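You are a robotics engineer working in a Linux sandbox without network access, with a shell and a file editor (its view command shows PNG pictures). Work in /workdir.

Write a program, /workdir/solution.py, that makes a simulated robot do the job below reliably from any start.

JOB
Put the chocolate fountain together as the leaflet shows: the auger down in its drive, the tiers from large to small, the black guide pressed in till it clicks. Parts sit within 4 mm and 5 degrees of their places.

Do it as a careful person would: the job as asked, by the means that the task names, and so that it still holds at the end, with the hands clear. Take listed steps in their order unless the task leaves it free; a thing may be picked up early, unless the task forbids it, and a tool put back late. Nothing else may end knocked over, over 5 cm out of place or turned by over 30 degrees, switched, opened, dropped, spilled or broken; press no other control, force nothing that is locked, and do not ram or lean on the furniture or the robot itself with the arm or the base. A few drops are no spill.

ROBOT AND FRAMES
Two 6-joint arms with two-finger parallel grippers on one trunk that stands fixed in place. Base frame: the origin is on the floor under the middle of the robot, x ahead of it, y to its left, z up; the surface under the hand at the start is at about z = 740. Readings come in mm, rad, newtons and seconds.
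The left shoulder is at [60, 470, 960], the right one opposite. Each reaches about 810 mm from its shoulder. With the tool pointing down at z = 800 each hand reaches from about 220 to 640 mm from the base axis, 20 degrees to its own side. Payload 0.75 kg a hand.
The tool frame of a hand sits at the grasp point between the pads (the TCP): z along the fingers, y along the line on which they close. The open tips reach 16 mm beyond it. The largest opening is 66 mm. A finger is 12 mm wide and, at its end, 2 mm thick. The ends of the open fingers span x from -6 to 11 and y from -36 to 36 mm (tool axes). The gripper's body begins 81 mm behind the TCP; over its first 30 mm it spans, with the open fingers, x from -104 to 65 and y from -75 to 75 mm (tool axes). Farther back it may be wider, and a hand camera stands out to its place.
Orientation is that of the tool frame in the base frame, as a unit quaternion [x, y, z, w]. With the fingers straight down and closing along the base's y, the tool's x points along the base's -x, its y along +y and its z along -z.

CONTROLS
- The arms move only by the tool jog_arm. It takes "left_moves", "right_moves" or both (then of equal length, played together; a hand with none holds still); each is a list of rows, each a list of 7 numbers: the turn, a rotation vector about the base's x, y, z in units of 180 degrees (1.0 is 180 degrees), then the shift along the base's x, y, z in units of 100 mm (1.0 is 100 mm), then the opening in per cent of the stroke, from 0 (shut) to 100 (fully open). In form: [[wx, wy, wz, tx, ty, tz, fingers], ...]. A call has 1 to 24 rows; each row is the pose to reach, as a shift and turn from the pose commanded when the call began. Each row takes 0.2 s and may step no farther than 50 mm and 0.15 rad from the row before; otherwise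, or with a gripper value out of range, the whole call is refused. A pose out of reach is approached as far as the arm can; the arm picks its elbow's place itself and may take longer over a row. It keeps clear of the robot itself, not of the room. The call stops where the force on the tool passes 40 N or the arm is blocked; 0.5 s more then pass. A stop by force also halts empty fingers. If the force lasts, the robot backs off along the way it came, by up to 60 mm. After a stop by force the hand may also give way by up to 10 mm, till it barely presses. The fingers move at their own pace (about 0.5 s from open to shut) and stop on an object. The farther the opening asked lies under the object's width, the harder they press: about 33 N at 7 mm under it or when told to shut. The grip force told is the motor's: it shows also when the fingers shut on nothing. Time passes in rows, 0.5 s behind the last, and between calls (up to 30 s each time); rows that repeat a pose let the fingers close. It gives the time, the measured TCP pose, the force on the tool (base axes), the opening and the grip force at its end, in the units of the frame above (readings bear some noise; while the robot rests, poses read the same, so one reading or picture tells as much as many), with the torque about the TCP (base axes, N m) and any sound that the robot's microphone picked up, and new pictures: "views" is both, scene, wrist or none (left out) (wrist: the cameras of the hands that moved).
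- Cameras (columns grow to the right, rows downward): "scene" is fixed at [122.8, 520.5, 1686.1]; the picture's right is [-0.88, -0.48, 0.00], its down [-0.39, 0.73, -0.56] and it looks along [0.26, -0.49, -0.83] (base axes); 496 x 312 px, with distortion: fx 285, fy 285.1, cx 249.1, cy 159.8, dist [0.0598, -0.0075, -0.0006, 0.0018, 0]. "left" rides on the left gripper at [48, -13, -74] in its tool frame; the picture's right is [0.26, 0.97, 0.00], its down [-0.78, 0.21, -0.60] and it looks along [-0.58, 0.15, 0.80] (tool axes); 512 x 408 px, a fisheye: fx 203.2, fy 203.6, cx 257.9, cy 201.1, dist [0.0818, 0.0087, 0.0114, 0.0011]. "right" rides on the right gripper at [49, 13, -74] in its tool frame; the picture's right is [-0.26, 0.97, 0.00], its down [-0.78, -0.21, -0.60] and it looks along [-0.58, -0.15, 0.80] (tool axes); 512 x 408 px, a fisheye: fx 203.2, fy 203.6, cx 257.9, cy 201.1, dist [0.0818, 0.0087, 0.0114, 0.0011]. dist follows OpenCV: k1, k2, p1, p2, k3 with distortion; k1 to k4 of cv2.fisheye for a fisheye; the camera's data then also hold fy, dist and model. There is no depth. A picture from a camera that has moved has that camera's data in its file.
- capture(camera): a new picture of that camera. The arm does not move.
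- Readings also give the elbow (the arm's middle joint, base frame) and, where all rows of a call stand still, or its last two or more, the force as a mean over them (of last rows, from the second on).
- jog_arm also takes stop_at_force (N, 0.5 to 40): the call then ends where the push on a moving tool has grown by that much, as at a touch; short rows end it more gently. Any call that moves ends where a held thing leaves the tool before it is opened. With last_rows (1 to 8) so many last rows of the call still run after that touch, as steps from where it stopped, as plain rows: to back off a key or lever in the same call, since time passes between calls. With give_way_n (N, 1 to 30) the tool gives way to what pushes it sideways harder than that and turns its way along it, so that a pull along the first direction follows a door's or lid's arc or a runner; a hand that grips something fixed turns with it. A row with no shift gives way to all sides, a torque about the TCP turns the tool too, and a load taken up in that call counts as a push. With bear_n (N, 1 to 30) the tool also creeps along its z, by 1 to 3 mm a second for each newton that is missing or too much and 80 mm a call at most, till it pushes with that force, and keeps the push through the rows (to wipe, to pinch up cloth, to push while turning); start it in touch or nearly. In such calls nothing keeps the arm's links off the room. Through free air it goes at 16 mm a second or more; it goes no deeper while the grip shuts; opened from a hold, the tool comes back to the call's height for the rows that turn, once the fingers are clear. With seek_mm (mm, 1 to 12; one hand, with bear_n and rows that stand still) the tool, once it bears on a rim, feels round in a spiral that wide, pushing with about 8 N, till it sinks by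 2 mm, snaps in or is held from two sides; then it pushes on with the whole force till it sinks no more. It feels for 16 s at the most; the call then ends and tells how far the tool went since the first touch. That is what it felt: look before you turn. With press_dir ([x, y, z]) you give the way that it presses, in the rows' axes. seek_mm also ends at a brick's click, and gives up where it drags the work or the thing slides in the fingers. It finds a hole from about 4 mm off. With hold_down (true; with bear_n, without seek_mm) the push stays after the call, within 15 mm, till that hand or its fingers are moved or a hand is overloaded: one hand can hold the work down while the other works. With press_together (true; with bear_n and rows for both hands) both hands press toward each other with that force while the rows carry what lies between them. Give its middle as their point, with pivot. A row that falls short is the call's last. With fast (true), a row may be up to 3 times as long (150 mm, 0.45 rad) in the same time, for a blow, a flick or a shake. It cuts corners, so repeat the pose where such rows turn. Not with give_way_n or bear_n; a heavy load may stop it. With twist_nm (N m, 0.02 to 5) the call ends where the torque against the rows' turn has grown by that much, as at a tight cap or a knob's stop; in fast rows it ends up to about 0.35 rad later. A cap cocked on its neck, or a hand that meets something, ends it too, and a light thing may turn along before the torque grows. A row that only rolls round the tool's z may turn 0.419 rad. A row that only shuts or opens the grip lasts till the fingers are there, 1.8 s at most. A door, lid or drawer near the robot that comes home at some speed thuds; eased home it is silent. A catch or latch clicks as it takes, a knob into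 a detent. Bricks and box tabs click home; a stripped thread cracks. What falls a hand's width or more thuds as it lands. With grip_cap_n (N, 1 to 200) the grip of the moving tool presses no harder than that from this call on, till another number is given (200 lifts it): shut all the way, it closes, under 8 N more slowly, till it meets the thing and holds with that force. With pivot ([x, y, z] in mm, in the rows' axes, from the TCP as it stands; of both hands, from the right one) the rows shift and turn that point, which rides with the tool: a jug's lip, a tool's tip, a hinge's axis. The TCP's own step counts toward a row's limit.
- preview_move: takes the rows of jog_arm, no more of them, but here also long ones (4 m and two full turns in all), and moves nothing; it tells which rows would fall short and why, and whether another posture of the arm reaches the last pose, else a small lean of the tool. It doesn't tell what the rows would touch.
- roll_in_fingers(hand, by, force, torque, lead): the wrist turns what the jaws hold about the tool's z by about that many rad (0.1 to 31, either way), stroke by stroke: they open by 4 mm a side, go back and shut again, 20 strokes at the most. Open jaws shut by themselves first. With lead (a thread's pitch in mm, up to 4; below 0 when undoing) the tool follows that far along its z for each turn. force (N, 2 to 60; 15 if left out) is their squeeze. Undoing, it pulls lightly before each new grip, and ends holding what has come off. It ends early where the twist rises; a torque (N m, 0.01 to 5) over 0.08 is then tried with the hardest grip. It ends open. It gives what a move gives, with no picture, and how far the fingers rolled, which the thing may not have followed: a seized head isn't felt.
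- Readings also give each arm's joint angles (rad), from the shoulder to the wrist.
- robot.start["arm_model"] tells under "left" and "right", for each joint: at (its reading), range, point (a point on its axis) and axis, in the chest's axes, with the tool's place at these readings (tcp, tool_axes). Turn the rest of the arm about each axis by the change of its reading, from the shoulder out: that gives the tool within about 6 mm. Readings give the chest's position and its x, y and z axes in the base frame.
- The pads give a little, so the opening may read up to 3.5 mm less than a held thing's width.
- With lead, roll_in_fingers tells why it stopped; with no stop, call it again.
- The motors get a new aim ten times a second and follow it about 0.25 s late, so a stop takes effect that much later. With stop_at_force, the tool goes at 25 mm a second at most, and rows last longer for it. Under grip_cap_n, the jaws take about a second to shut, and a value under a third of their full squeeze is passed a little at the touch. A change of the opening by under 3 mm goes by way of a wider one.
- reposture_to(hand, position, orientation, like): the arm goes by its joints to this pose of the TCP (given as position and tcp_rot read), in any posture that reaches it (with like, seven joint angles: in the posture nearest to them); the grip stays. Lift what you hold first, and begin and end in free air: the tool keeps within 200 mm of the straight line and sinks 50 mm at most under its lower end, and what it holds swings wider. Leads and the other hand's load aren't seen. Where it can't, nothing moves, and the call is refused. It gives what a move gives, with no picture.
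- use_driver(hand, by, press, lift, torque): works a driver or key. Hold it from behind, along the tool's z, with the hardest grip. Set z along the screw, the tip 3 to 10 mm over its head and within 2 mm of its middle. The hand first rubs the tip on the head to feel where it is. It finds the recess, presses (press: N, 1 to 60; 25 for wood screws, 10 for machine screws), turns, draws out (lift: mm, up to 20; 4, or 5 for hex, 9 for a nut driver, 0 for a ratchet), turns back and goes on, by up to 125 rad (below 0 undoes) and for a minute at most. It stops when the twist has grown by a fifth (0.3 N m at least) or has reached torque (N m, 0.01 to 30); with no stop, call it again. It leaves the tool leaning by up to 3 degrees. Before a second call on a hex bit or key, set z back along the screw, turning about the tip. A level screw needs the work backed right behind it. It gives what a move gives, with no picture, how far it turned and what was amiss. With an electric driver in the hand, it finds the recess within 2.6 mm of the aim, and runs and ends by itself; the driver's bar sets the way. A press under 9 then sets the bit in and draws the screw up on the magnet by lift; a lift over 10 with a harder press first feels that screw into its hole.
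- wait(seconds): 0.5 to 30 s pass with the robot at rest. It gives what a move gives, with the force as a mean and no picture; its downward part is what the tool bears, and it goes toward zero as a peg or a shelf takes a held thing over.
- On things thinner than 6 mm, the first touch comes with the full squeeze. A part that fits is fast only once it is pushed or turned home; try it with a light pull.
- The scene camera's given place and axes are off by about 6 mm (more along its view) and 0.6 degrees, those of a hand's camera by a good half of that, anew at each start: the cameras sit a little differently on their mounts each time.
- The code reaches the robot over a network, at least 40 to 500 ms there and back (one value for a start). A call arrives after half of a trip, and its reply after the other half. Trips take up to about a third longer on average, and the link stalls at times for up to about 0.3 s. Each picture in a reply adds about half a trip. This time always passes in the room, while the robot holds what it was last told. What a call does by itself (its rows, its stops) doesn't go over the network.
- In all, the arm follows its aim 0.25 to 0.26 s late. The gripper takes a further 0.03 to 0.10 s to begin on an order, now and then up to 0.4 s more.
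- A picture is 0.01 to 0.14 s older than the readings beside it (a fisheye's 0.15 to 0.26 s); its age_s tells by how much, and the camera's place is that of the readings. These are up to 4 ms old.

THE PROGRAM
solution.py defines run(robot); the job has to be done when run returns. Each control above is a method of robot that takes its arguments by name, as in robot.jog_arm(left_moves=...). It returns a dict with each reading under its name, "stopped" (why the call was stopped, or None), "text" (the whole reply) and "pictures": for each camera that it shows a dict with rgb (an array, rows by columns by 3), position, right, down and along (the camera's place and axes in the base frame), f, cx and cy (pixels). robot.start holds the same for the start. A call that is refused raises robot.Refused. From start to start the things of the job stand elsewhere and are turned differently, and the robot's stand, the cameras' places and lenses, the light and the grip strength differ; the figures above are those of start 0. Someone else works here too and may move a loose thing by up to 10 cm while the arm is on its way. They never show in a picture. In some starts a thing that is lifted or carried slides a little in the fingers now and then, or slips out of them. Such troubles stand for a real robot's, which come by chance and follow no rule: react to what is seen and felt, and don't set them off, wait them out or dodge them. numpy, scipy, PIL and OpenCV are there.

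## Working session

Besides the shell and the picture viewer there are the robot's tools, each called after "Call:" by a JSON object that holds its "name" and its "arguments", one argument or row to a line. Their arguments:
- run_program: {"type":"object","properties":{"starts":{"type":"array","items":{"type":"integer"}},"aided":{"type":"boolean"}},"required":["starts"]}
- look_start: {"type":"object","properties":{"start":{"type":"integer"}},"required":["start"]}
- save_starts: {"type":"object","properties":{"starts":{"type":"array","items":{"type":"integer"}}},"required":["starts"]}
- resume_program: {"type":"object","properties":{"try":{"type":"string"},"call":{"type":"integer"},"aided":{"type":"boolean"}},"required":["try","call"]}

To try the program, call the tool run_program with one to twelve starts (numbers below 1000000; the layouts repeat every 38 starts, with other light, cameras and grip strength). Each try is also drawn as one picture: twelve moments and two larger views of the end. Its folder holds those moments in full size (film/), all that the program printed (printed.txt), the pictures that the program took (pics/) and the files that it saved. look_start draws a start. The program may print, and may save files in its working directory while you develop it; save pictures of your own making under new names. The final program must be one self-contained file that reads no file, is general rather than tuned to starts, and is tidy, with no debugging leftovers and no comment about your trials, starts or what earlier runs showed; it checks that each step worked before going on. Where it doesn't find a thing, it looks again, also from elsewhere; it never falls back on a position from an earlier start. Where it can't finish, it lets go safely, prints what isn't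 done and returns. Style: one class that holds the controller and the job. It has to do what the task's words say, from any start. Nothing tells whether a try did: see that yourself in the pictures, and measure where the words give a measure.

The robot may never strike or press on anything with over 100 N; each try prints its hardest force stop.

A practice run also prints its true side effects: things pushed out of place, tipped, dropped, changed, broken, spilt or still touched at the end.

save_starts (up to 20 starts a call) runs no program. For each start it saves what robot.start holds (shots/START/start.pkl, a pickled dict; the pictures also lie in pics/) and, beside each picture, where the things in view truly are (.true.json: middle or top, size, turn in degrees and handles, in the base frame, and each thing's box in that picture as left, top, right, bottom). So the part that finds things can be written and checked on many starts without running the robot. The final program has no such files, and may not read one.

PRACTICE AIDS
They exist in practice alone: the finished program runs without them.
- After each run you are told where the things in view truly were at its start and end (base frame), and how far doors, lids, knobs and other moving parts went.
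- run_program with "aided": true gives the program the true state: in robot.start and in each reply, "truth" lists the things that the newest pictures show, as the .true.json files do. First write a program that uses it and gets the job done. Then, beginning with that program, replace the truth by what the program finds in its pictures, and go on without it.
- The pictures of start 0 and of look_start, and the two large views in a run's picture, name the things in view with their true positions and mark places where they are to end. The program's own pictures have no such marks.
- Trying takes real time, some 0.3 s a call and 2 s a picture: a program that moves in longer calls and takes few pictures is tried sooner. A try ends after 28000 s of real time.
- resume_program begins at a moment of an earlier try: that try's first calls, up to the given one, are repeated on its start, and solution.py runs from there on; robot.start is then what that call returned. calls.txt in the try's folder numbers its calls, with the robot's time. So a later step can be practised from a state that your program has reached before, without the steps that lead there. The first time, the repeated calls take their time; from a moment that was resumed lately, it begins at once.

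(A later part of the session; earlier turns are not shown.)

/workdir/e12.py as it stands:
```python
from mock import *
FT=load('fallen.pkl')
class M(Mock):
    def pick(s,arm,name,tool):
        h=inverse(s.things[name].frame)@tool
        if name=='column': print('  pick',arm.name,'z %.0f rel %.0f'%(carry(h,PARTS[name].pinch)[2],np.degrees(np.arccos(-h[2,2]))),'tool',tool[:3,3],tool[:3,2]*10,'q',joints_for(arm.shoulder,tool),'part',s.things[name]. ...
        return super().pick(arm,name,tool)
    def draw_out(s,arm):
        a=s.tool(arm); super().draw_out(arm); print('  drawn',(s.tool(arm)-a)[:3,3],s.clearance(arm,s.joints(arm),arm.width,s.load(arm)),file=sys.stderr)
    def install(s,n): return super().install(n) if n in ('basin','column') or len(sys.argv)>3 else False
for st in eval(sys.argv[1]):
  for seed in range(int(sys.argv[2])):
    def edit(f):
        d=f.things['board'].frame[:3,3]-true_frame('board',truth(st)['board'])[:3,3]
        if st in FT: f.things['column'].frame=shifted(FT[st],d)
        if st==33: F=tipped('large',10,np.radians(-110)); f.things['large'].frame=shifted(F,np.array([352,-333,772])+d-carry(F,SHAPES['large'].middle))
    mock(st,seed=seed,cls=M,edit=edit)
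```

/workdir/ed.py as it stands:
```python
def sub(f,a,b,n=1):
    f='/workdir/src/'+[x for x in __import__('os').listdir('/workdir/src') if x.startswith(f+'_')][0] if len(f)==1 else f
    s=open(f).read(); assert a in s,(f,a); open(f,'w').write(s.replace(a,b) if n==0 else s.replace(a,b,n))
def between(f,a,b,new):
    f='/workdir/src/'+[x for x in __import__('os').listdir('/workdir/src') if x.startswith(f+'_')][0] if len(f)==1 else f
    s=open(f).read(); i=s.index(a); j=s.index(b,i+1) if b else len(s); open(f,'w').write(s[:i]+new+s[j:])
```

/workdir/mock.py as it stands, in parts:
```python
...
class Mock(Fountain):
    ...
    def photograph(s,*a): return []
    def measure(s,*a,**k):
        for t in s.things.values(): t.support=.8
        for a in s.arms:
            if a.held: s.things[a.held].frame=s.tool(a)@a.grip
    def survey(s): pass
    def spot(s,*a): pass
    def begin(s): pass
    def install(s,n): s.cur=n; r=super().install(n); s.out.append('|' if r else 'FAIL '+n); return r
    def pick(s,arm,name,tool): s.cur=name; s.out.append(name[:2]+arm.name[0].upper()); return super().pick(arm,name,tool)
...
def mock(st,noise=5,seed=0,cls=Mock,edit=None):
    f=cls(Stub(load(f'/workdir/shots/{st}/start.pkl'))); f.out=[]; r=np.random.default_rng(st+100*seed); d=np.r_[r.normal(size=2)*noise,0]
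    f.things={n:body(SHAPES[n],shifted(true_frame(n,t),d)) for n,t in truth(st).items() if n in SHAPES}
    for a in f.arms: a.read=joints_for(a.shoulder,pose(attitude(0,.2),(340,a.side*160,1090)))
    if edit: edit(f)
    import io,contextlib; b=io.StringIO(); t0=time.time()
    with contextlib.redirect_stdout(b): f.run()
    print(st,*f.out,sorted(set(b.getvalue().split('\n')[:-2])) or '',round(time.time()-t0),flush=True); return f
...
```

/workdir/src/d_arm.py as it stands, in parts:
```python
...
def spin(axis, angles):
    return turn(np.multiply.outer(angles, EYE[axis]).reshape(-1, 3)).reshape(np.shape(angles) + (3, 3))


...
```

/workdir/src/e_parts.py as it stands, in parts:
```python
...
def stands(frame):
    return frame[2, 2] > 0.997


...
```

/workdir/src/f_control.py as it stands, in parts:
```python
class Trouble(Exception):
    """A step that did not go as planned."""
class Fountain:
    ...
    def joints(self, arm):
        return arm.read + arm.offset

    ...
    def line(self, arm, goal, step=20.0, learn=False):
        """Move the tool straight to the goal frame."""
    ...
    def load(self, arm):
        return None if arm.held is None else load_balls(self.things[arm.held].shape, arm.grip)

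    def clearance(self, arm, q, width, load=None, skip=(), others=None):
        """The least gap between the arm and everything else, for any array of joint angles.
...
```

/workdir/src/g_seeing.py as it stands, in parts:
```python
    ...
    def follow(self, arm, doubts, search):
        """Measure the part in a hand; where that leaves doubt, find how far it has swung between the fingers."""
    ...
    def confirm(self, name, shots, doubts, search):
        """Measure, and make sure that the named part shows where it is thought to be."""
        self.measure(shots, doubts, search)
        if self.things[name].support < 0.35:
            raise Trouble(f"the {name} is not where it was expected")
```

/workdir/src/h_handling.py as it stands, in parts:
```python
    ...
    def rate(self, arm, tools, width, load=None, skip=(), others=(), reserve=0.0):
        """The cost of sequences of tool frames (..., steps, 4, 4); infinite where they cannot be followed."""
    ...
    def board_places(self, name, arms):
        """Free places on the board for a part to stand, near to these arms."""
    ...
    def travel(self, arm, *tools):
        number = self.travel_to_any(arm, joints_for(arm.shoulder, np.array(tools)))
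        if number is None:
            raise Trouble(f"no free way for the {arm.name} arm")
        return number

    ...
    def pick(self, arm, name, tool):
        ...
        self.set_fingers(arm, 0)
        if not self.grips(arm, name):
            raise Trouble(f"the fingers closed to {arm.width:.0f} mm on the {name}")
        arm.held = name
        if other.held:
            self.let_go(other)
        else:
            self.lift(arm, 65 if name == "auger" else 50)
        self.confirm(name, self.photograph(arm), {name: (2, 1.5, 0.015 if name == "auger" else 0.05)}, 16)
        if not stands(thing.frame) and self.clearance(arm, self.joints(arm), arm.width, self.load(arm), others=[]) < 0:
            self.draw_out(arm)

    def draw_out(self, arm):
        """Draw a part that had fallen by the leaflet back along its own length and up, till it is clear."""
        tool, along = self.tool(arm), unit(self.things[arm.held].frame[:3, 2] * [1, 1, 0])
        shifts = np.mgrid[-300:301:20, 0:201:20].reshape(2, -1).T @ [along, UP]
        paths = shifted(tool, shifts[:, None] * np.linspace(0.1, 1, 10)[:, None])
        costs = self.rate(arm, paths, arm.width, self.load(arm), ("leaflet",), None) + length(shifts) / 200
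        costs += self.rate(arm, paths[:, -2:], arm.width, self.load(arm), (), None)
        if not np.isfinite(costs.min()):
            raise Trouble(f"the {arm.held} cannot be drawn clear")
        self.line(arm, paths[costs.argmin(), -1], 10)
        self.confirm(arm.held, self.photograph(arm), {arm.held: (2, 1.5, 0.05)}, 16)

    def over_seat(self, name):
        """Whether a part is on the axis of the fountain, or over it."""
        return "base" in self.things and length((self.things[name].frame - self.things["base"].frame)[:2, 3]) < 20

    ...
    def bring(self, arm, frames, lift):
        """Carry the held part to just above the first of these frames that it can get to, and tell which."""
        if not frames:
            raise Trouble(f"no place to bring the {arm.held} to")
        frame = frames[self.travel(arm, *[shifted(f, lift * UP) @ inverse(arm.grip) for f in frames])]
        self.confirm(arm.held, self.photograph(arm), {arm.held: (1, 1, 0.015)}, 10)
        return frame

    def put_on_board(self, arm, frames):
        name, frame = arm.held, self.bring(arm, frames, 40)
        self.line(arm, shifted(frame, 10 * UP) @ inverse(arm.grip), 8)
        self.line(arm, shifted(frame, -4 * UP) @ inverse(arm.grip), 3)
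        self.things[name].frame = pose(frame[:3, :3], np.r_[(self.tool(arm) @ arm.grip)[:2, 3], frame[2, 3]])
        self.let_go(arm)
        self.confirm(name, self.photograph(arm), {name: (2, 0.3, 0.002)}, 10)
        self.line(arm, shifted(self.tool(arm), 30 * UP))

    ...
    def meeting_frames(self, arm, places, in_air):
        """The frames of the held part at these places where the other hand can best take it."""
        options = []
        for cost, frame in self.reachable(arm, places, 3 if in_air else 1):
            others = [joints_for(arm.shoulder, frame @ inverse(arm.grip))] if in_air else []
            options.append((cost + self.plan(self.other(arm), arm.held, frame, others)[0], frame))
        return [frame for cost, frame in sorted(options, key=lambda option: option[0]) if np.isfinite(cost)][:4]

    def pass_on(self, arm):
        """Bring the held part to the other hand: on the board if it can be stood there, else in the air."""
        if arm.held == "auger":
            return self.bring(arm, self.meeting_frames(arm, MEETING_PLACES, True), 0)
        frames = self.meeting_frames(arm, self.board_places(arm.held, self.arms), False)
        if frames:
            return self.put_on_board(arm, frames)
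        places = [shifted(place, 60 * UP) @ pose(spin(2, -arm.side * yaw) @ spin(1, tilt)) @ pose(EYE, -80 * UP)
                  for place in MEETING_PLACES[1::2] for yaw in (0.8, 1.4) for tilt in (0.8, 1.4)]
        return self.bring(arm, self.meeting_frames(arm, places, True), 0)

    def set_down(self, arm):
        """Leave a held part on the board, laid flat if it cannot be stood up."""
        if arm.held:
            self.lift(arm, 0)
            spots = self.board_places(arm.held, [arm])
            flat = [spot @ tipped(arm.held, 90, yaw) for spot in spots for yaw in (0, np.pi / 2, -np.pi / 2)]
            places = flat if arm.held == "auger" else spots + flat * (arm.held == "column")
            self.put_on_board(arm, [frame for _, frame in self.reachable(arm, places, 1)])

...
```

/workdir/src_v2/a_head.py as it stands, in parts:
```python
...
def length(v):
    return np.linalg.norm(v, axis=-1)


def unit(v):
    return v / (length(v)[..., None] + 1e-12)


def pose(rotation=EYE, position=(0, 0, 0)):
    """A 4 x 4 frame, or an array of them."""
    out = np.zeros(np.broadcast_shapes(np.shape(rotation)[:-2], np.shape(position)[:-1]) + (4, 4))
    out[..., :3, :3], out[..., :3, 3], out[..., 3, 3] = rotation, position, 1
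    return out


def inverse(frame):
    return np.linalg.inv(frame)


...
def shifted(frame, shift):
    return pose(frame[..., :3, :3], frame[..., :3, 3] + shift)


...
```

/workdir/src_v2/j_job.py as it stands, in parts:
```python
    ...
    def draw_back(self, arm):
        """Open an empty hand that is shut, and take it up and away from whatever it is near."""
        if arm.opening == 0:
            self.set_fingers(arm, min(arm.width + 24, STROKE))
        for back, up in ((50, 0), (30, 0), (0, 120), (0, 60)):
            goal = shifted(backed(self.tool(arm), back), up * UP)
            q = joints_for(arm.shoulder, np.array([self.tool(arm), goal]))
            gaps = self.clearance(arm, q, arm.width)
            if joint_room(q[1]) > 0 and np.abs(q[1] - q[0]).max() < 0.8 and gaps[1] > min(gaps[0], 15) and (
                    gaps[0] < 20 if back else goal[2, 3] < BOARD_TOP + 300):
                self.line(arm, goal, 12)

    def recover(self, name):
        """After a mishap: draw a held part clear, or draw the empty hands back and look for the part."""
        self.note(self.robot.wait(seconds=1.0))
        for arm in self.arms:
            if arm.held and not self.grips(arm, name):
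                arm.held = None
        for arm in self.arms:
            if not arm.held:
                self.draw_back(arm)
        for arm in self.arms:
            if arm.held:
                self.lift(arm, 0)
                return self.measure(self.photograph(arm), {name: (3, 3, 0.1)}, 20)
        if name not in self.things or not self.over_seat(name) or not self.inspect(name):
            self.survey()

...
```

```bash
cd /workdir && python - <<'E'
from ed import *
sub('h','''        self.confirm(name, self.photograph(arm), {name: (2, 1.5, 0.015 if name == "auger" else 0.05)}, 16)
        if not stands(thing.frame) and self.clearance(arm, self.joints(arm), arm.width, self.load(arm), others=[]) < 0:
            self.draw_out(arm)
''','''            if name == "column" and not stands(thing.frame):
                self.draw_out(arm)
        self.follow(arm, (2, 1.5, 0.015 if name == "auger" else 0.05), 16)
''')
between('h','    def draw_out(','    def over_seat(','''    def draw_out(self, arm):
        """Draw a fallen part back along its own length and up, till it is clear even if it should swing down."""
        tool, along = self.tool(arm), unit(self.things[arm.held].frame[:3, 2] * [1, 1, 0])
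        shifts = np.mgrid[-300:101:20, 160:241:20].reshape(2, -1).T @ [along, UP]
        paths = shifted(tool, shifts[:, None] * np.linspace(0.1, 1, 10)[:, None])
        costs = self.rate(arm, paths, arm.width, self.load(arm), ("leaflet",), None) + length(shifts) / 200
        costs += self.rate(arm, paths[:, -2:], arm.width, self.load(arm), (), None)
        if not np.isfinite(costs.min()):
            raise Trouble(f"the {arm.held} cannot be drawn clear")
        self.line(arm, paths[costs.argmin(), -1], 10)

''')
between('h','        frame = frames[self.travel(arm, *[shifted(f, lift','    def put_on_board','''        return frames[self.travel(arm, *[shifted(frame, lift * UP) @ inverse(arm.grip) for frame in frames])]

''')
sub('h','''self.bring(arm, frames, 40)
''','''self.bring(arm, frames, 40)
        self.measure(self.photograph(arm), {name: (1, 1, 0.015)}, 10)
''')
between('h','        if arm.held == "auger":\n            return self.bring','    def set_down','''        name, places = arm.held, MEETING_PLACES
        if name != "auger":
            frames = self.meeting_frames(arm, self.board_places(name, self.arms), False)
            if frames:
                return self.put_on_board(arm, frames)
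            rotations = spin(2, np.radians(np.arange(0, 360, 30))) @ (self.tool(arm) @ arm.grip)[:3, :3]
            places = [shifted(place, 60 * UP) @ pose(rotation) @ pose(EYE, -SHAPES[name].middle)
                      for place in MEETING_PLACES[1::2] for rotation in rotations]
        self.bring(arm, self.meeting_frames(arm, places, True), 0)
        return self.follow(arm, (1, 1, 0.015), 10)

''')
sub('j','return self.measure(self.photograph(arm), {name: (3, 3, 0.1)}, 20)','return self.follow(arm, (3, 3, 0.1), 20)')
sub('j','if arm.opening == 0:','if arm.opening == 0 and not arm.held:')
sub('/workdir/mock.py','    def spot(s,*a): pass\n','    def spot(s,*a): pass\n    def follow(s,arm,*a): s.measure()\n')
sub('/workdir/e12.py',"a=s.tool(arm); super().draw_out(arm);","""a=s.tool(arm); super().draw_out(arm); P=pose(EYE,PARTS['column'].pinch); arm.grip=P@pose(spin(1,np.radians(SW[seed])))@inverse(P)@arm.grip; s.measure();""")
sub('/workdir/e12.py',"FT=load","SW=[0,20,40,55,70,85,-20]\nFT=load")
E
(python e12.py [7] 2 > v/o1.txt 2>&1 &  python e12.py [34] 6 > v/o2.txt 2>&1; wait); cat v/o1.txt v/o2.txt | cut -c1-200
```

```text
  pick right z 55 rel 105 tool [ 691.8 -129.5  798.2] [ 8.2  1.2 -5.6] q [ 0.6  1.1  0.9 -1.1  0.4  1.5] part [ 649.8 -128.   759.1] [ 7.6 -0.2  6.5]
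  drawn [-80.    2.2 160. ] 51.20280172040892
  pick left z 94 rel 50 tool [ 333.9   89.5 1023.1] [-3.7 -7.3 -5.8] q [-0.6  0.3  1.6 -1.   1.3  0.7] part [259.4  91.9 960.1] [ 7.6 -0.2  6.5]
7 baL | coR coL |  44
  pick right z 55 rel 105 tool [ 693.7 -140.4  798.2] [ 8.2  1.2 -5.6] q [ 0.6  1.1  1.  -1.1  0.4  1.5] part [ 651.7 -138.9  759.1] [ 7.6 -0.2  6.5]
  drawn [-80.    2.2 160. ] 18.950047470336127
  pick left z 94 rel 62 tool [ 334.6   90.5 1021.8] [-3.4 -8.6 -3.7] q [-0.5  0.3  1.8 -1.3  1.3  0.6] part [243.3  87.7 987.6] [9.4 0.2 3.5]
7 baL | coR coL |  30
  pick right z 15 rel 135 tool [ 697.9 -200.3  767.3] [ 7.1 -0.3 -7. ] q [ 0.5  1.1  0.9 -0.8  0.5  1.3] part [ 682.5 -197.2  763.8] [ 9.9 -1.7 -0. ]
  drawn [-177.5   29.7  180. ] 57.37913963466815
  pick left z 94 rel 62 tool [ 414.6    2.  1020.2] [-1.7 -8.8 -4.4] q [-0.6  0.5  1.3 -1.2  1.  -0.2] part [ 323.3  -32.4 1020.2] [ 9.4  3.5 -0. ]
34 baL | coR coL |  33
  pick right z 15 rel 135 tool [ 703.4 -194.2  767.3] [ 7.1 -0.3 -7. ] q [ 0.5  1.2  0.8 -0.7  0.6  1.2] part [ 688.  -191.2  763.8] [ 9.9 -1.7 -0. ]
  drawn [-177.5   29.7  180. ] 55.891929036081734
  pick left z 94 rel 62 tool [ 414.3    2.1 1018.5] [-3.  -8.9 -3.5] q [-0.6  0.6  1.3 -1.3  1.2 -0.5] part [ 330.   -34.3 1051.6] [ 8.6  3.7 -3.4]
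34 baL | coR coL |  31
  pick right z 15 rel 135 tool [ 700.6 -190.9  767.3] [ 7.1 -0.3 -7. ] q [ 0.5  1.2  0.8 -0.7  0.6  1.3] part [ 685.2 -187.8  763.8] [ 9.9 -1.7 -0. ]
  drawn [-177.5   29.7  180. ] 62.82401710126824
  pick left z 94 rel 62 tool [ 333.5   92.  1017. ] [-5.  -8.2 -2.5] q [-0.5  0.4  1.7 -1.3  1.5 -0.6] part [ 266.4   57.9 1079.2] [ 6.9  3.5 -6.4]
34 baL | coR coL |  21
  pick right z 15 rel 135 tool [ 700.9 -192.4  767.3] [ 7.1 -0.3 -7. ] q [ 0.5  1.2  0.8 -0.7  0.6  1.3] part [ 685.5 -189.3  763.8] [ 9.9 -1.7 -0. ]
  drawn [-177.5   29.7  180. ] 70.3782958984375
  pick left z 94 rel 62 tool [ 332.6    1.8 1016.1] [-6.  -7.9 -0.9] q [-0.7  0.7  1.4 -1.5  1.5 -0.9] part [ 283.9  -27.8 1095.3] [ 5.   3.  -8.1]
34 baL | coR coL |  17
  pick right z 15 rel 135 tool [ 690.2 -189.2  767.3] [ 7.  -1.2 -7.1] q [ 0.6  1.2  0.8 -0.8  0.7  1.2] part [ 674.7 -186.7  763.8] [ 9.9 -1.7 -0. ]
  drawn [-177.5   29.7  160. ] 32.95659255981445
  pick left z 94 rel 62 tool [ 331.3    1.6 1015.4] [-5.4 -8.3  1.4] q [-0.7  0.7  1.5 -1.7  1.6 -0.9] part [ 310.   -24.3 1107.1] [ 2.2  2.6 -9.4]
34 baL | coR coL |  24
34 baL | FAIL column ['column: the column is out of reach'] 0
```

Call:
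{"name": "run_program", "arguments": {
  "starts": [34,110,148,186,224,262,7,83,121,159,109,63],
  "aided": true
}}

```text
start 34: the program ran to its end; ended at 923 s after 508 calls; force stops 0; side effects: none; picture: runs/032_start34/film.png
truly, at the start (base frame, mm): fountain base middle [556.0, 33.0, 802.0], turned -89.0 degrees; fountain basin middle [523.0, 248.0, 773.0], turned -89.0 degrees; fountain column middle [777.0, -201.0, 765.0], turned 81.0 degrees; fountain auger middle [556.0, -282.0, 861.0], turned -89.0 degrees; large tier middle [375.0, -376.0, 775.0], turned -106.0 degrees; middle tier middle [512.0, -155.0, 772.0], turned 166.0 degrees; small tier middle [362.0, 126.0, 771.0], turned 167.0 degrees; fountain crown middle [352.0, 364.0, 768.0], turned -10.0 degrees; auger guide middle [407.0, 2.0, 771.0], turned 29.0 degrees; walnut serving board middle [476.0, 32.0, 747.0], turned -89.0 degrees; auger holder middle [556.0, -282.0, 776.0], turned -89.0 degrees
truly, at the end (base frame, mm): fountain base middle [556.0, 33.0, 802.0], turned -89.0 degrees; fountain basin middle [561.0, 33.0, 848.0], turned -82.0 degrees; fountain column middle [562.0, 33.0, 924.0], turned 28.0 degrees; large tier middle [562.0, 33.0, 903.0], turned -3.0 degrees; middle tier middle [561.0, 32.0, 945.0], turned -155.0 degrees; small tier middle [561.0, 33.0, 984.0], turned -138.0 degrees; fountain crown middle [562.0, 34.0, 1019.0], turned -127.0 degrees; auger guide middle [565.0, 34.0, 1031.0], turned 5.0 degrees; auger holder middle [556.0, -282.0, 776.0], turned -89.0 degrees
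The fountain is assembled and its guide has clicked.

start 110: the program ran to its end; ended at 969 s after 524 calls; force stops 0; side effects: none; picture: runs/032_start110/film.png
truly, at the start (base frame, mm): fountain base middle [556.0, 33.0, 802.0], turned -89.0 degrees; fountain basin middle [523.0, 248.0, 773.0], turned -89.0 degrees; fountain column middle [777.0, -201.0, 765.0], turned 81.0 degrees; fountain auger middle [556.0, -282.0, 861.0], turned -89.0 degrees; large tier middle [375.0, -376.0, 775.0], turned -106.0 degrees; middle tier middle [512.0, -156.0, 772.0], turned 166.0 degrees; small tier middle [362.0, 126.0, 771.0], turned 167.0 degrees; fountain crown middle [352.0, 364.0, 768.0], turned -10.0 degrees; auger guide middle [407.0, 1.0, 771.0], turned 29.0 degrees; auger holder middle [556.0, -282.0, 776.0], turned -89.0 degrees; walnut serving board middle [476.0, 32.0, 747.0], turned -89.0 degrees
truly, at the end (base frame, mm): fountain base middle [556.0, 33.0, 802.0], turned -89.0 degrees; fountain basin middle [561.0, 32.0, 848.0], turned -82.0 degrees; fountain column middle [562.0, 32.0, 924.0], turned 34.0 degrees; large tier middle [562.0, 33.0, 903.0], turned -1.0 degrees; middle tier middle [562.0, 32.0, 945.0], turned -149.0 degrees; small tier middle [562.0, 32.0, 984.0], turned -141.0 degrees; fountain crown middle [562.0, 32.0, 1019.0], turned 53.0 degrees; auger guide middle [565.0, 33.0, 1031.0], turned 8.0 degrees; auger holder middle [556.0, -282.0, 776.0], turned -89.0 degrees
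The fountain is assembled and its guide has clicked.

start 148: the program ran to its end; ended at 1032 s after 520 calls; force stops 0; side effects: none; picture: runs/032_start148/film.png
truly, at the start (base frame, mm): fountain base middle [556.0, 33.0, 802.0], turned -89.0 degrees; fountain basin middle [523.0, 248.0, 773.0], turned -89.0 degrees; fountain column middle [777.0, -201.0, 765.0], turned 81.0 degrees; fountain auger middle [556.0, -282.0, 861.0], turned -89.0 degrees; large tier middle [375.0, -376.0, 775.0], turned -106.0 degrees; middle tier middle [512.0, -156.0, 772.0], turned 166.0 degrees; small tier middle [362.0, 126.0, 771.0], turned 167.0 degrees; fountain crown middle [352.0, 364.0, 768.0], turned -10.0 degrees; auger guide middle [407.0, 1.0, 771.0], turned 29.0 degrees; auger holder middle [556.0, -282.0, 776.0], turned -89.0 degrees; walnut serving board middle [476.0, 32.0, 747.0], turned -89.0 degrees
truly, at the end (base frame, mm): fountain base middle [556.0, 33.0, 802.0], turned -89.0 degrees; fountain basin middle [561.0, 33.0, 848.0], turned -76.0 degrees; fountain column middle [560.0, 33.0, 924.0], turned 13.0 degrees; large tier middle [560.0, 33.0, 903.0], turned -8.0 degrees; middle tier middle [561.0, 33.0, 945.0], turned -148.0 degrees; small tier middle [560.0, 32.0, 984.0], turned -135.0 degrees; fountain crown middle [560.0, 32.0, 1019.0], turned -123.0 degrees; auger guide middle [563.0, 33.0, 1031.0], turned 12.0 degrees; auger holder middle [556.0, -282.0, 776.0], turned -89.0 degrees
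The fountain is assembled and its guide has clicked.

start 186: the program ran to its end; ended at 1059 s after 544 calls; force stops 0; side effects: none; picture: runs/032_start186/film.png
truly, at the start (base frame, mm): fountain base middle [556.0, 33.0, 802.0], turned -89.0 degrees; fountain basin middle [523.0, 248.0, 773.0], turned -89.0 degrees; fountain column middle [777.0, -201.0, 765.0], turned 81.0 degrees; fountain auger middle [556.0, -282.0, 861.0], turned -89.0 degrees; large tier middle [375.0, -376.0, 775.0], turned -106.0 degrees; middle tier middle [512.0, -156.0, 772.0], turned 166.0 degrees; small tier middle [362.0, 126.0, 771.0], turned 167.0 degrees; fountain crown middle [352.0, 364.0, 768.0], turned -10.0 degrees; auger guide middle [407.0, 1.0, 771.0], turned 29.0 degrees; walnut serving board middle [476.0, 32.0, 747.0], turned -89.0 degrees
truly, at the end (base frame, mm): fountain base middle [556.0, 33.0, 802.0], turned -89.0 degrees; fountain basin middle [561.0, 33.0, 848.0], turned -82.0 degrees; fountain column middle [562.0, 33.0, 924.0], turned 26.0 degrees; large tier middle [561.0, 33.0, 903.0], turned -1.0 degrees; middle tier middle [562.0, 32.0, 945.0], turned -149.0 degrees; small tier middle [562.0, 33.0, 984.0], turned -140.0 degrees; fountain crown middle [562.0, 32.0, 1019.0], turned 55.0 degrees; auger guide middle [565.0, 34.0, 1031.0], turned 18.0 degrees; auger holder middle [557.0, -281.0, 776.0], turned -89.0 degrees
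The fountain is assembled and its guide has clicked.

start 224: the program ran to its end; ended at 1101 s after 568 calls; force stops 0; side effects: none; picture: runs/032_start224/film.png
truly, at the start (base frame, mm): fountain base middle [556.0, 33.0, 802.0], turned -89.0 degrees; fountain basin middle [523.0, 248.0, 773.0], turned -89.0 degrees; fountain column middle [777.0, -201.0, 765.0], turned 81.0 degrees; fountain auger middle [556.0, -282.0, 861.0], turned -89.0 degrees; large tier middle [375.0, -376.0, 775.0], turned -106.0 degrees; middle tier middle [512.0, -156.0, 772.0], turned 166.0 degrees; small tier middle [362.0, 126.0, 771.0], turned 167.0 degrees; fountain crown middle [352.0, 364.0, 768.0], turned -10.0 degrees; auger guide middle [407.0, 1.0, 771.0], turned 29.0 degrees; auger holder middle [556.0, -282.0, 776.0], turned -89.0 degrees; walnut serving board middle [476.0, 32.0, 747.0], turned -89.0 degrees
truly, at the end (base frame, mm): fountain base middle [556.0, 33.0, 802.0], turned -89.0 degrees; fountain basin middle [562.0, 33.0, 848.0], turned -76.0 degrees; fountain column middle [562.0, 33.0, 924.0], turned 27.0 degrees; large tier middle [562.0, 33.0, 903.0], turned -1.0 degrees; middle tier middle [562.0, 33.0, 945.0], turned -149.0 degrees; small tier middle [562.0, 33.0, 984.0], turned -140.0 degrees; fountain crown middle [562.0, 33.0, 1019.0], turned -118.0 degrees; auger guide middle [566.0, 34.0, 1031.0], turned 10.0 degrees; auger holder middle [556.0, -282.0, 776.0], turned -89.0 degrees
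The fountain is assembled and its guide has clicked.

start 262: the program ran to its end; ended at 1171 s after 552 calls; force stops 0; side effects: none; picture: runs/032_start262/film.png
truly, at the start (base frame, mm): fountain base middle [556.0, 33.0, 802.0], turned -89.0 degrees; fountain basin middle [523.0, 248.0, 773.0], turned -89.0 degrees; fountain column middle [777.0, -201.0, 765.0], turned 81.0 degrees; fountain auger middle [556.0, -282.0, 861.0], turned -89.0 degrees; large tier middle [375.0, -376.0, 775.0], turned -106.0 degrees; middle tier middle [512.0, -156.0, 772.0], turned 166.0 degrees; small tier middle [362.0, 126.0, 771.0], turned 167.0 degrees; fountain crown middle [352.0, 364.0, 768.0], turned -10.0 degrees; auger guide middle [407.0, 1.0, 771.0], turned 29.0 degrees; auger holder middle [556.0, -282.0, 776.0], turned -89.0 degrees; walnut serving board middle [476.0, 32.0, 747.0], turned -89.0 degrees
truly, at the end (base frame, mm): fountain base middle [556.0, 33.0, 802.0], turned -89.0 degrees; fountain basin middle [562.0, 33.0, 848.0], turned -77.0 degrees; fountain column middle [561.0, 32.0, 924.0], turned 25.0 degrees; large tier middle [561.0, 32.0, 903.0], turned -1.0 degrees; middle tier middle [561.0, 32.0, 945.0], turned -150.0 degrees; small tier middle [561.0, 33.0, 984.0], turned -140.0 degrees; fountain crown middle [561.0, 32.0, 1019.0], turned -118.0 degrees; auger guide middle [564.0, 33.0, 1031.0], turned 17.0 degrees; auger holder middle [556.0, -282.0, 776.0], turned -89.0 degrees
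The fountain is assembled and its guide has clicked.

start 7: the program ran to its end; ended at 980 s after 518 calls; force stops 0; side effects: none; picture: runs/032_start7/film.png
truly, at the start (base frame, mm): fountain base middle [541.0, 44.0, 802.0], turned -91.0 degrees; fountain basin middle [522.0, 357.0, 773.0], turned 71.0 degrees; fountain column middle [720.0, -135.0, 818.0], turned -114.0 degrees; fountain auger middle [532.0, -271.0, 861.0], turned -91.0 degrees; large tier middle [385.0, -349.0, 775.0], turned -88.0 degrees; middle tier middle [354.0, -76.0, 772.0], turned 155.0 degrees; small tier middle [358.0, 176.0, 771.0], turned -91.0 degrees; fountain crown middle [305.0, 320.0, 768.0], turned -91.0 degrees; auger guide middle [427.0, 78.0, 771.0], turned -94.0 degrees; auger holder middle [532.0, -271.0, 776.0], turned -91.0 degrees; walnut serving board middle [461.0, 45.0, 747.0], turned -91.0 degrees
truly, at the end (base frame, mm): fountain base middle [541.0, 44.0, 802.0], turned -91.0 degrees; fountain basin middle [546.0, 43.0, 848.0], turned 63.0 degrees; fountain column middle [546.0, 42.0, 924.0], turned -119.0 degrees; large tier middle [546.0, 42.0, 903.0], turned -144.0 degrees; middle tier middle [547.0, 42.0, 945.0], turned 162.0 degrees; small tier middle [547.0, 42.0, 984.0], turned -39.0 degrees; fountain crown middle [547.0, 43.0, 1019.0], turned -23.0 degrees; auger guide middle [545.0, 39.0, 1031.0], turned -117.0 degrees; auger holder middle [532.0, -271.0, 776.0], turned -91.0 degrees
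The fountain is assembled and its guide has clicked.

start 83: the program ran to its end; ended at 950 s after 528 calls; force stops 0; side effects: none; picture: runs/032_start83/film.png
truly, at the start (base frame, mm): fountain base middle [541.0, 44.0, 802.0], turned -91.0 degrees; fountain basin middle [522.0, 357.0, 773.0], turned 71.0 degrees; fountain column middle [720.0, -135.0, 818.0], turned -114.0 degrees; fountain auger middle [532.0, -271.0, 861.0], turned -91.0 degrees; large tier middle [385.0, -349.0, 775.0], turned -88.0 degrees; middle tier middle [354.0, -76.0, 772.0], turned 155.0 degrees; small tier middle [358.0, 176.0, 771.0], turned -91.0 degrees; fountain crown middle [305.0, 320.0, 768.0], turned -91.0 degrees; auger guide middle [427.0, 78.0, 771.0], turned -94.0 degrees; walnut serving board middle [461.0, 45.0, 747.0], turned -91.0 degrees; auger holder middle [532.0, -271.0, 776.0], turned -91.0 degrees
truly, at the end (base frame, mm): fountain base middle [541.0, 44.0, 802.0], turned -91.0 degrees; fountain basin middle [547.0, 43.0, 848.0], turned 63.0 degrees; fountain column middle [547.0, 43.0, 924.0], turned -117.0 degrees; large tier middle [548.0, 43.0, 903.0], turned -141.0 degrees; middle tier middle [548.0, 43.0, 945.0], turned 162.0 degrees; small tier middle [548.0, 43.0, 984.0], turned -39.0 degrees; fountain crown middle [548.0, 43.0, 1019.0], turned -24.0 degrees; auger guide middle [546.0, 40.0, 1031.0], turned -117.0 degrees; auger holder middle [532.0, -271.0, 776.0], turned -91.0 degrees
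The fountain is assembled and its guide has clicked.

start 121: the program ran to its end; ended at 1011 s after 503 calls; force stops 0; side effects: none; picture: runs/032_start121/film.png
truly, at the start (base frame, mm): fountain base middle [541.0, 44.0, 802.0], turned -91.0 degrees; fountain basin middle [522.0, 357.0, 773.0], turned 71.0 degrees; fountain column middle [720.0, -135.0, 818.0], turned -114.0 degrees; fountain auger middle [532.0, -271.0, 861.0], turned -91.0 degrees; large tier middle [385.0, -349.0, 775.0], turned -88.0 degrees; middle tier middle [354.0, -76.0, 772.0], turned 155.0 degrees; small tier middle [358.0, 176.0, 771.0], turned -91.0 degrees; fountain crown middle [305.0, 320.0, 768.0], turned -91.0 degrees; auger guide middle [427.0, 78.0, 771.0], turned -94.0 degrees; walnut serving board middle [461.0, 45.0, 747.0], turned -91.0 degrees; auger holder middle [532.0, -271.0, 776.0], turned -91.0 degrees
truly, at the end (base frame, mm): fountain base middle [541.0, 44.0, 802.0], turned -91.0 degrees; fountain basin middle [546.0, 43.0, 848.0], turned 63.0 degrees; fountain column middle [546.0, 43.0, 924.0], turned -120.0 degrees; large tier middle [547.0, 43.0, 903.0], turned -141.0 degrees; middle tier middle [547.0, 42.0, 945.0], turned 162.0 degrees; small tier middle [547.0, 43.0, 984.0], turned -37.0 degrees; fountain crown middle [547.0, 42.0, 1019.0], turned -24.0 degrees; auger guide middle [545.0, 39.0, 1031.0], turned -117.0 degrees; auger holder middle [532.0, -271.0, 776.0], turned -91.0 degrees
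The fountain is assembled and its guide has clicked.

start 159: the program ran to its end; ended at 1102 s after 540 calls; force stops 0; side effects: none; picture: runs/032_start159/film.png
truly, at the start (base frame, mm): fountain base middle [541.0, 44.0, 802.0], turned -91.0 degrees; fountain basin middle [522.0, 357.0, 773.0], turned 71.0 degrees; fountain column middle [720.0, -135.0, 818.0], turned -114.0 degrees; fountain auger middle [532.0, -271.0, 861.0], turned -91.0 degrees; large tier middle [385.0, -349.0, 775.0], turned -88.0 degrees; middle tier middle [354.0, -76.0, 772.0], turned 155.0 degrees; small tier middle [358.0, 176.0, 771.0], turned -91.0 degrees; fountain crown middle [305.0, 320.0, 768.0], turned -91.0 degrees; auger guide middle [427.0, 78.0, 771.0], turned -94.0 degrees; walnut serving board middle [461.0, 45.0, 747.0], turned -91.0 degrees; auger holder middle [532.0, -271.0, 776.0], turned -91.0 degrees
truly, at the end (base frame, mm): fountain base middle [541.0, 44.0, 802.0], turned -91.0 degrees; fountain basin middle [547.0, 43.0, 848.0], turned 62.0 degrees; fountain column middle [547.0, 43.0, 924.0], turned -117.0 degrees; large tier middle [548.0, 44.0, 903.0], turned -141.0 degrees; middle tier middle [547.0, 43.0, 945.0], turned 162.0 degrees; small tier middle [547.0, 44.0, 984.0], turned -37.0 degrees; fountain crown middle [548.0, 43.0, 1019.0], turned -23.0 degrees; auger guide middle [546.0, 40.0, 1031.0], turned -116.0 degrees; auger holder middle [533.0, -271.0, 776.0], turned -91.0 degrees
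The fountain is assembled and its guide has clicked.

start 109: the program ran to its end; ended at 829 s after 471 calls; force stops 0; side effects: none; picture: runs/032_start109/film.png
truly, at the start (base frame, mm): fountain base middle [580.0, -2.0, 802.0], turned 137.0 degrees; fountain basin middle [570.0, 249.0, 773.0], turned -81.0 degrees; fountain column middle [643.0, -201.0, 846.0], turned -83.0 degrees; fountain auger middle [550.0, -238.0, 861.0], turned -89.0 degrees; large tier middle [352.0, -333.0, 772.0], turned -10.0 degrees; middle tier middle [371.0, -110.0, 772.0], turned 107.0 degrees; small tier middle [321.0, 170.0, 771.0], turned -100.0 degrees; fountain crown middle [356.0, 386.0, 768.0], turned -4.0 degrees; auger guide middle [409.0, 63.0, 771.0], turned 147.0 degrees; walnut serving board middle [467.0, 75.0, 747.0], turned -89.0 degrees; auger holder middle [550.0, -238.0, 776.0], turned -89.0 degrees
truly, at the end (base frame, mm): fountain base middle [580.0, -2.0, 802.0], turned 137.0 degrees; fountain basin middle [577.0, -6.0, 848.0], turned -123.0 degrees; fountain column middle [577.0, -7.0, 924.0], turned -97.0 degrees; large tier middle [577.0, -6.0, 903.0], turned 103.0 degrees; middle tier middle [577.0, -7.0, 945.0], turned 60.0 degrees; small tier middle [576.0, -7.0, 984.0], turned -24.0 degrees; fountain crown middle [577.0, -7.0, 1019.0], turned -123.0 degrees; auger guide middle [576.0, -4.0, 1031.0], turned 110.0 degrees
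The fountain is assembled and its guide has clicked.

start 63: the program ran to its end; ended at 929 s after 503 calls; force stops 0; side effects: none; picture: runs/032_start63/film.png
truly, at the start (base frame, mm): fountain base middle [524.0, 47.0, 802.0], turned -99.0 degrees; fountain basin middle [537.0, 287.0, 773.0], turned 3.0 degrees; fountain column middle [583.0, -157.0, 846.0], turned -120.0 degrees; fountain auger middle [509.0, -241.0, 861.0], turned -90.0 degrees; large tier middle [347.0, -298.0, 775.0], turned 1.0 degrees; middle tier middle [324.0, -54.0, 772.0], turned -30.0 degrees; small tier middle [304.0, 153.0, 771.0], turned 131.0 degrees; fountain crown middle [289.0, 370.0, 768.0], turned 8.0 degrees; auger guide middle [500.0, -85.0, 771.0], turned -115.0 degrees; walnut serving board middle [433.0, 74.0, 747.0], turned -90.0 degrees; auger holder middle [509.0, -241.0, 776.0], turned -90.0 degrees
truly, at the end (base frame, mm): fountain base middle [524.0, 47.0, 802.0], turned -99.0 degrees; fountain basin middle [530.0, 46.0, 848.0], turned -3.0 degrees; fountain column middle [529.0, 47.0, 924.0], turned -78.0 degrees; large tier middle [530.0, 47.0, 903.0], turned -53.0 degrees; middle tier middle [530.0, 47.0, 945.0], turned -19.0 degrees; small tier middle [530.0, 47.0, 984.0], turned -163.0 degrees; fountain crown middle [529.0, 47.0, 1019.0], turned 73.0 degrees; auger guide middle [527.0, 43.0, 1031.0], turned -117.0 degrees; auger holder middle [509.0, -241.0, 776.0], turned -90.0 degrees
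guide: the guide is not where it was expected
The fountain is assembled and its guide has clicked.
```

```bash
cd /workdir && rm -rf src_v2 && cp -r src src_v2; python summ.py 032; sed -n '/SEATED crown/,$p' runs/032_start63/log.txt | cut -c1-200; for s in 34 110 148 186 224 262; do grep "pick.*column" runs/032_start$s/log.txt | cut -c1-80 | tr '\n' ' '; sed -n '/SEATED basin/,/pass_on/p' runs/032_start$s/log.txt | tail -2 | head -1; done
```

```text
7 S3 colu69 L bas829 | R L col832 | R aug837 | R lar883 | L mid927 | L sma967 | L cro1005 | L <snap> gui1014 | ['wall 1474 cpu 208']
34 S3 colu101 L bas829 | R L col832 | R aug837 | R lar883 | R mid927 | L sma967 | L cro1005 | L <snap> gui1014 | ['wall 1446 cpu 188']
63 S1 L bas829 | R col832 | R aug837 | R lar883 | L mid927 | L sma967 | L cro1005 | R 
    !guide the guide is not where it was expected
    S2 L <snap> gui1014 | ['wall 1058 cpu 92']
83 S3 colu74 L bas829 | R L col832 | R aug837 | R lar883 | L mid927 | L sma967 | L cro1005 | L <snap> gui1014 | ['wall 1575 cpu 238']
109 S1 larg20 L bas829 | R col832 | R aug837 | R lar883 | R mid927 | L sma967 | L cro1005 | L <snap> gui1014 | ['wall 921 cpu 66']
110 S3 colu102 L bas829 | R L col832 | R aug837 | R lar883 | R mid927 | L sma967 | L cro1005 | L <snap> gui1014 | ['wall 1439 cpu 184']
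121 S3 colu71 L bas829 | R L col832 | R aug837 | R lar883 | L mid927 | L sma967 | L cro1005 | L <snap> gui1014 | ['wall 1510 cpu 207']
148 S3 colu101 L bas829 | R L col832 | R aug837 | R lar883 | R mid927 | L sma967 | L cro1005 | L <snap> gui1014 | ['wall 1558 cpu 213']
159 S3 colu71 L bas829 | R L col832 | R aug837 | R lar883 | L mid927 | L sma967 | L cro1005 | L <snap> gui1014 | ['wall 1575 cpu 233']
186 S3 colu100 L bas829 | R L col832 | R aug837 | R lar883 | R mid927 | L sma967 | L cro1005 | L <snap> gui1014 | ['wall 1487 cpu 184']
224 S3 colu101 L bas829 | R L col832 | R aug837 | R lar883 | R mid927 | L sma967 | L cro1005 | L <snap> gui1014 | ['wall 1490 cpu 175']
262 S3 colu100 L bas829 | R L col832 | R aug837 | R lar883 | R mid927 | L sma967 | L cro1005 | L <snap> gui1014 | ['wall 1651 cpu 228']
SEATED crown {'centre': [530.0, 46.0, 1019.0], 'tilt': 0, 'foot_top_z': [1005.0, 1033.0], 'yaw': 73.0}
mark crown 419
wall 911 cpu 78
pick #419  guide right pitch 60 az 15 at [501.8 -83.3 754. ]
  look 64 guide 0.70/74 d[-0.   1.8  1.4] tilt[-0.  0.]
  look 65 guide 0.25/96 d[ 1.   0.5 -0.2] tilt[-0.  0.]
TROUBLE guide the guide is not where it was expected
recover guide 428
  look 66 board 0.81/423 d[2.4 4.5 0. ] tilt[0. 0.]
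  look 67 board 0.93/501 d[-0.  0.  0.] tilt[0. 0.]
  look 68 board 0.80/431 d[-0.1 -0.   0. ] tilt[0. 0.]
  look 69 board 0.86/1358 d[-1.9  0.9  0. ] tilt[0. 0.]
  look 70 board 0.84/1361 d[-0.5 -4.7  0. ] tilt[0. 0.]
  look 71 board 0.84/1363 d[-0.1 -0.5  0. ] tilt[0. 0.]
  look 72 board 0.85/1363 d[-0.1 -0.3  0. ] tilt[0. 0.] holder 0.78/390 d[0.2 0.1 0. ] tilt[0. 0.]
  look 73 board 0.84/1362 d[ 0.1 -0.   0. ] tilt[0. 0.] holder 0.77/390 d[-0.  0.  0.] tilt[0. 0.]
SURVEY 2 keyed True yaw -0.2 missing [] boar 2:0.84 base 3:0.44 basi 1:0.76 auge 2:0.67 colu 2:0.65 crow 1:0.74 larg 2:0.82 midd 1:0.71 smal 2:0.67 hold 2:0.77 guid 2:0.74
pick #454  guide left pitch 45 az -23 at [421.5 -75.2 754. ]
  look 74 guide 0.75/74 d[1.  0.3 0.4] tilt[-0. -0.]
  look 75 guide 0.76/92 d[-0.5 -0.4 -0.3] tilt[-0. -0.]
  look 76 guide 0.73/94 d[-0.2  1.6 -0.8] tilt[-0.4 -1. ]
fit #469  guide left width 14.8
  watch True [ -50.7 -152.2   56.2]
  look 77 guide 0.75/127 d[-0.8 -0.9 -2.2] tilt[0.8 0.2] crown 0.77/512 d[-0.1 -0.3  0. ] tilt[0. 0.]
thread #475  30
    -> 6 [-0.9 -0.1 38.7] F [ 2.4 -2.8 -0.2] w 14.8
  look 78 guide 0.76/124 d[ 0.6 -0.1 -0.1] tilt[-0.2 -0.2] crown 0.81/531 d[-0.1  0.   0. ] tilt[0. 0.]
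    -> 6 [-1.7 -0.4 22.2] F [-0.4  0.7 -1.2] w 14.8
thread #485  9
    -> 4 [-0.1 -1.3 15.7] F [-1.3  1.5 -1.6] w 14.8
  look 79 guide 0.73/121 d[-0.  -0.2  0.1] tilt[0.5 0. ] crown 0.78/523 d[0.1 0.2 0. ] tilt[0. 0.]
    -> 6 [-0.6 -0.4  1.3] F [ 2.7 -3.3  1.7] w 14.8
  [492 jog_arm t=909.2] None {'heard': 'snap'}
    -> 4 [-0.5 -0.2  0.3] F [-2.2  1.5 -0.2] w 14.8
  look 80 guide 0.76/80 d[ 0.2 -0.   0.1] tilt[-0.3  0.4] crown 0.77/472 d[-0.7  0.6  0. ] tilt[0. 0.]
    -> 1 [-0.1  0.   0.3] F [ 0.4  0.  -0.7] w 14.8
let_go #496  guide 14.8
  look 81 guide 0.77/119 d[ 0.1 -0.3  0.1] tilt[-0.2 -0. ]
  INSPECT guide True [0.2 0.2 0.1] tilt 0.2 sup 0.77/119
SEATED guide {'centre': [527.0, 43.0, 1031.0], 'tilt': 0, 'foot_top_z': [1014.0, 1048.0], 'yaw': -117.0}
mark guide 501
wall 1058 cpu 92
pick #107  column right pitch 45 az -2 at [ 682.3 -192.3  764.4] pick #131  column left pitch 87 az -128 at [ 284.   -24.3 1095.6]   look 36 column 0.71/340 d[ 0.7 -1.7 -0.7] tilt[31.8  0. ]
pick #108  column right pitch 45 az -2 at [ 681.7 -193.5  765.4] pick #138  column left pitch 65 az -102 at [ 321.8  -33.3 1018.3]   look 35 column 0.79/239 d[ 0.1 -1.  -1.1] tilt[ 56.4 -10.1]
pick #103  column right pitch 45 az -2 at [ 682.5 -192.7  764.7] pick #127  column left pitch 68 az -109 at [ 326.   -32.7 1042.3]   look 38 column 0.62/203 d[ 0.9 -1.8 -0.7] tilt[54.4 -7.9]
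pick #109  column right pitch 45 az -2 at [ 683.4 -192.9  764.3] pick #134  column left pitch 66 az -102 at [ 320.8  -31.2 1022.9]   look 34 column 0.75/249 d[ 0.2 -1.3 -0.4] tilt[ 56.2 -10.5]
pick #112  column right pitch 45 az -2 at [ 682.3 -192.8  765. ] pick #141  column left pitch 87 az -127 at [ 280.4  -26.3 1091.6]   look 34 column 0.75/315 d[ 0.2 -0.9 -0.2] tilt[33.1  0. ]
pick #114  column right pitch 45 az -2 at [ 682.9 -192.1  763.9] pick #148  column left pitch 66 az -101 at [ 321.3  -32.3 1025.2]   look 37 column 0.72/253 d[ 0.3 -1.2 -0.5] tilt[56.4 -9.1]
```

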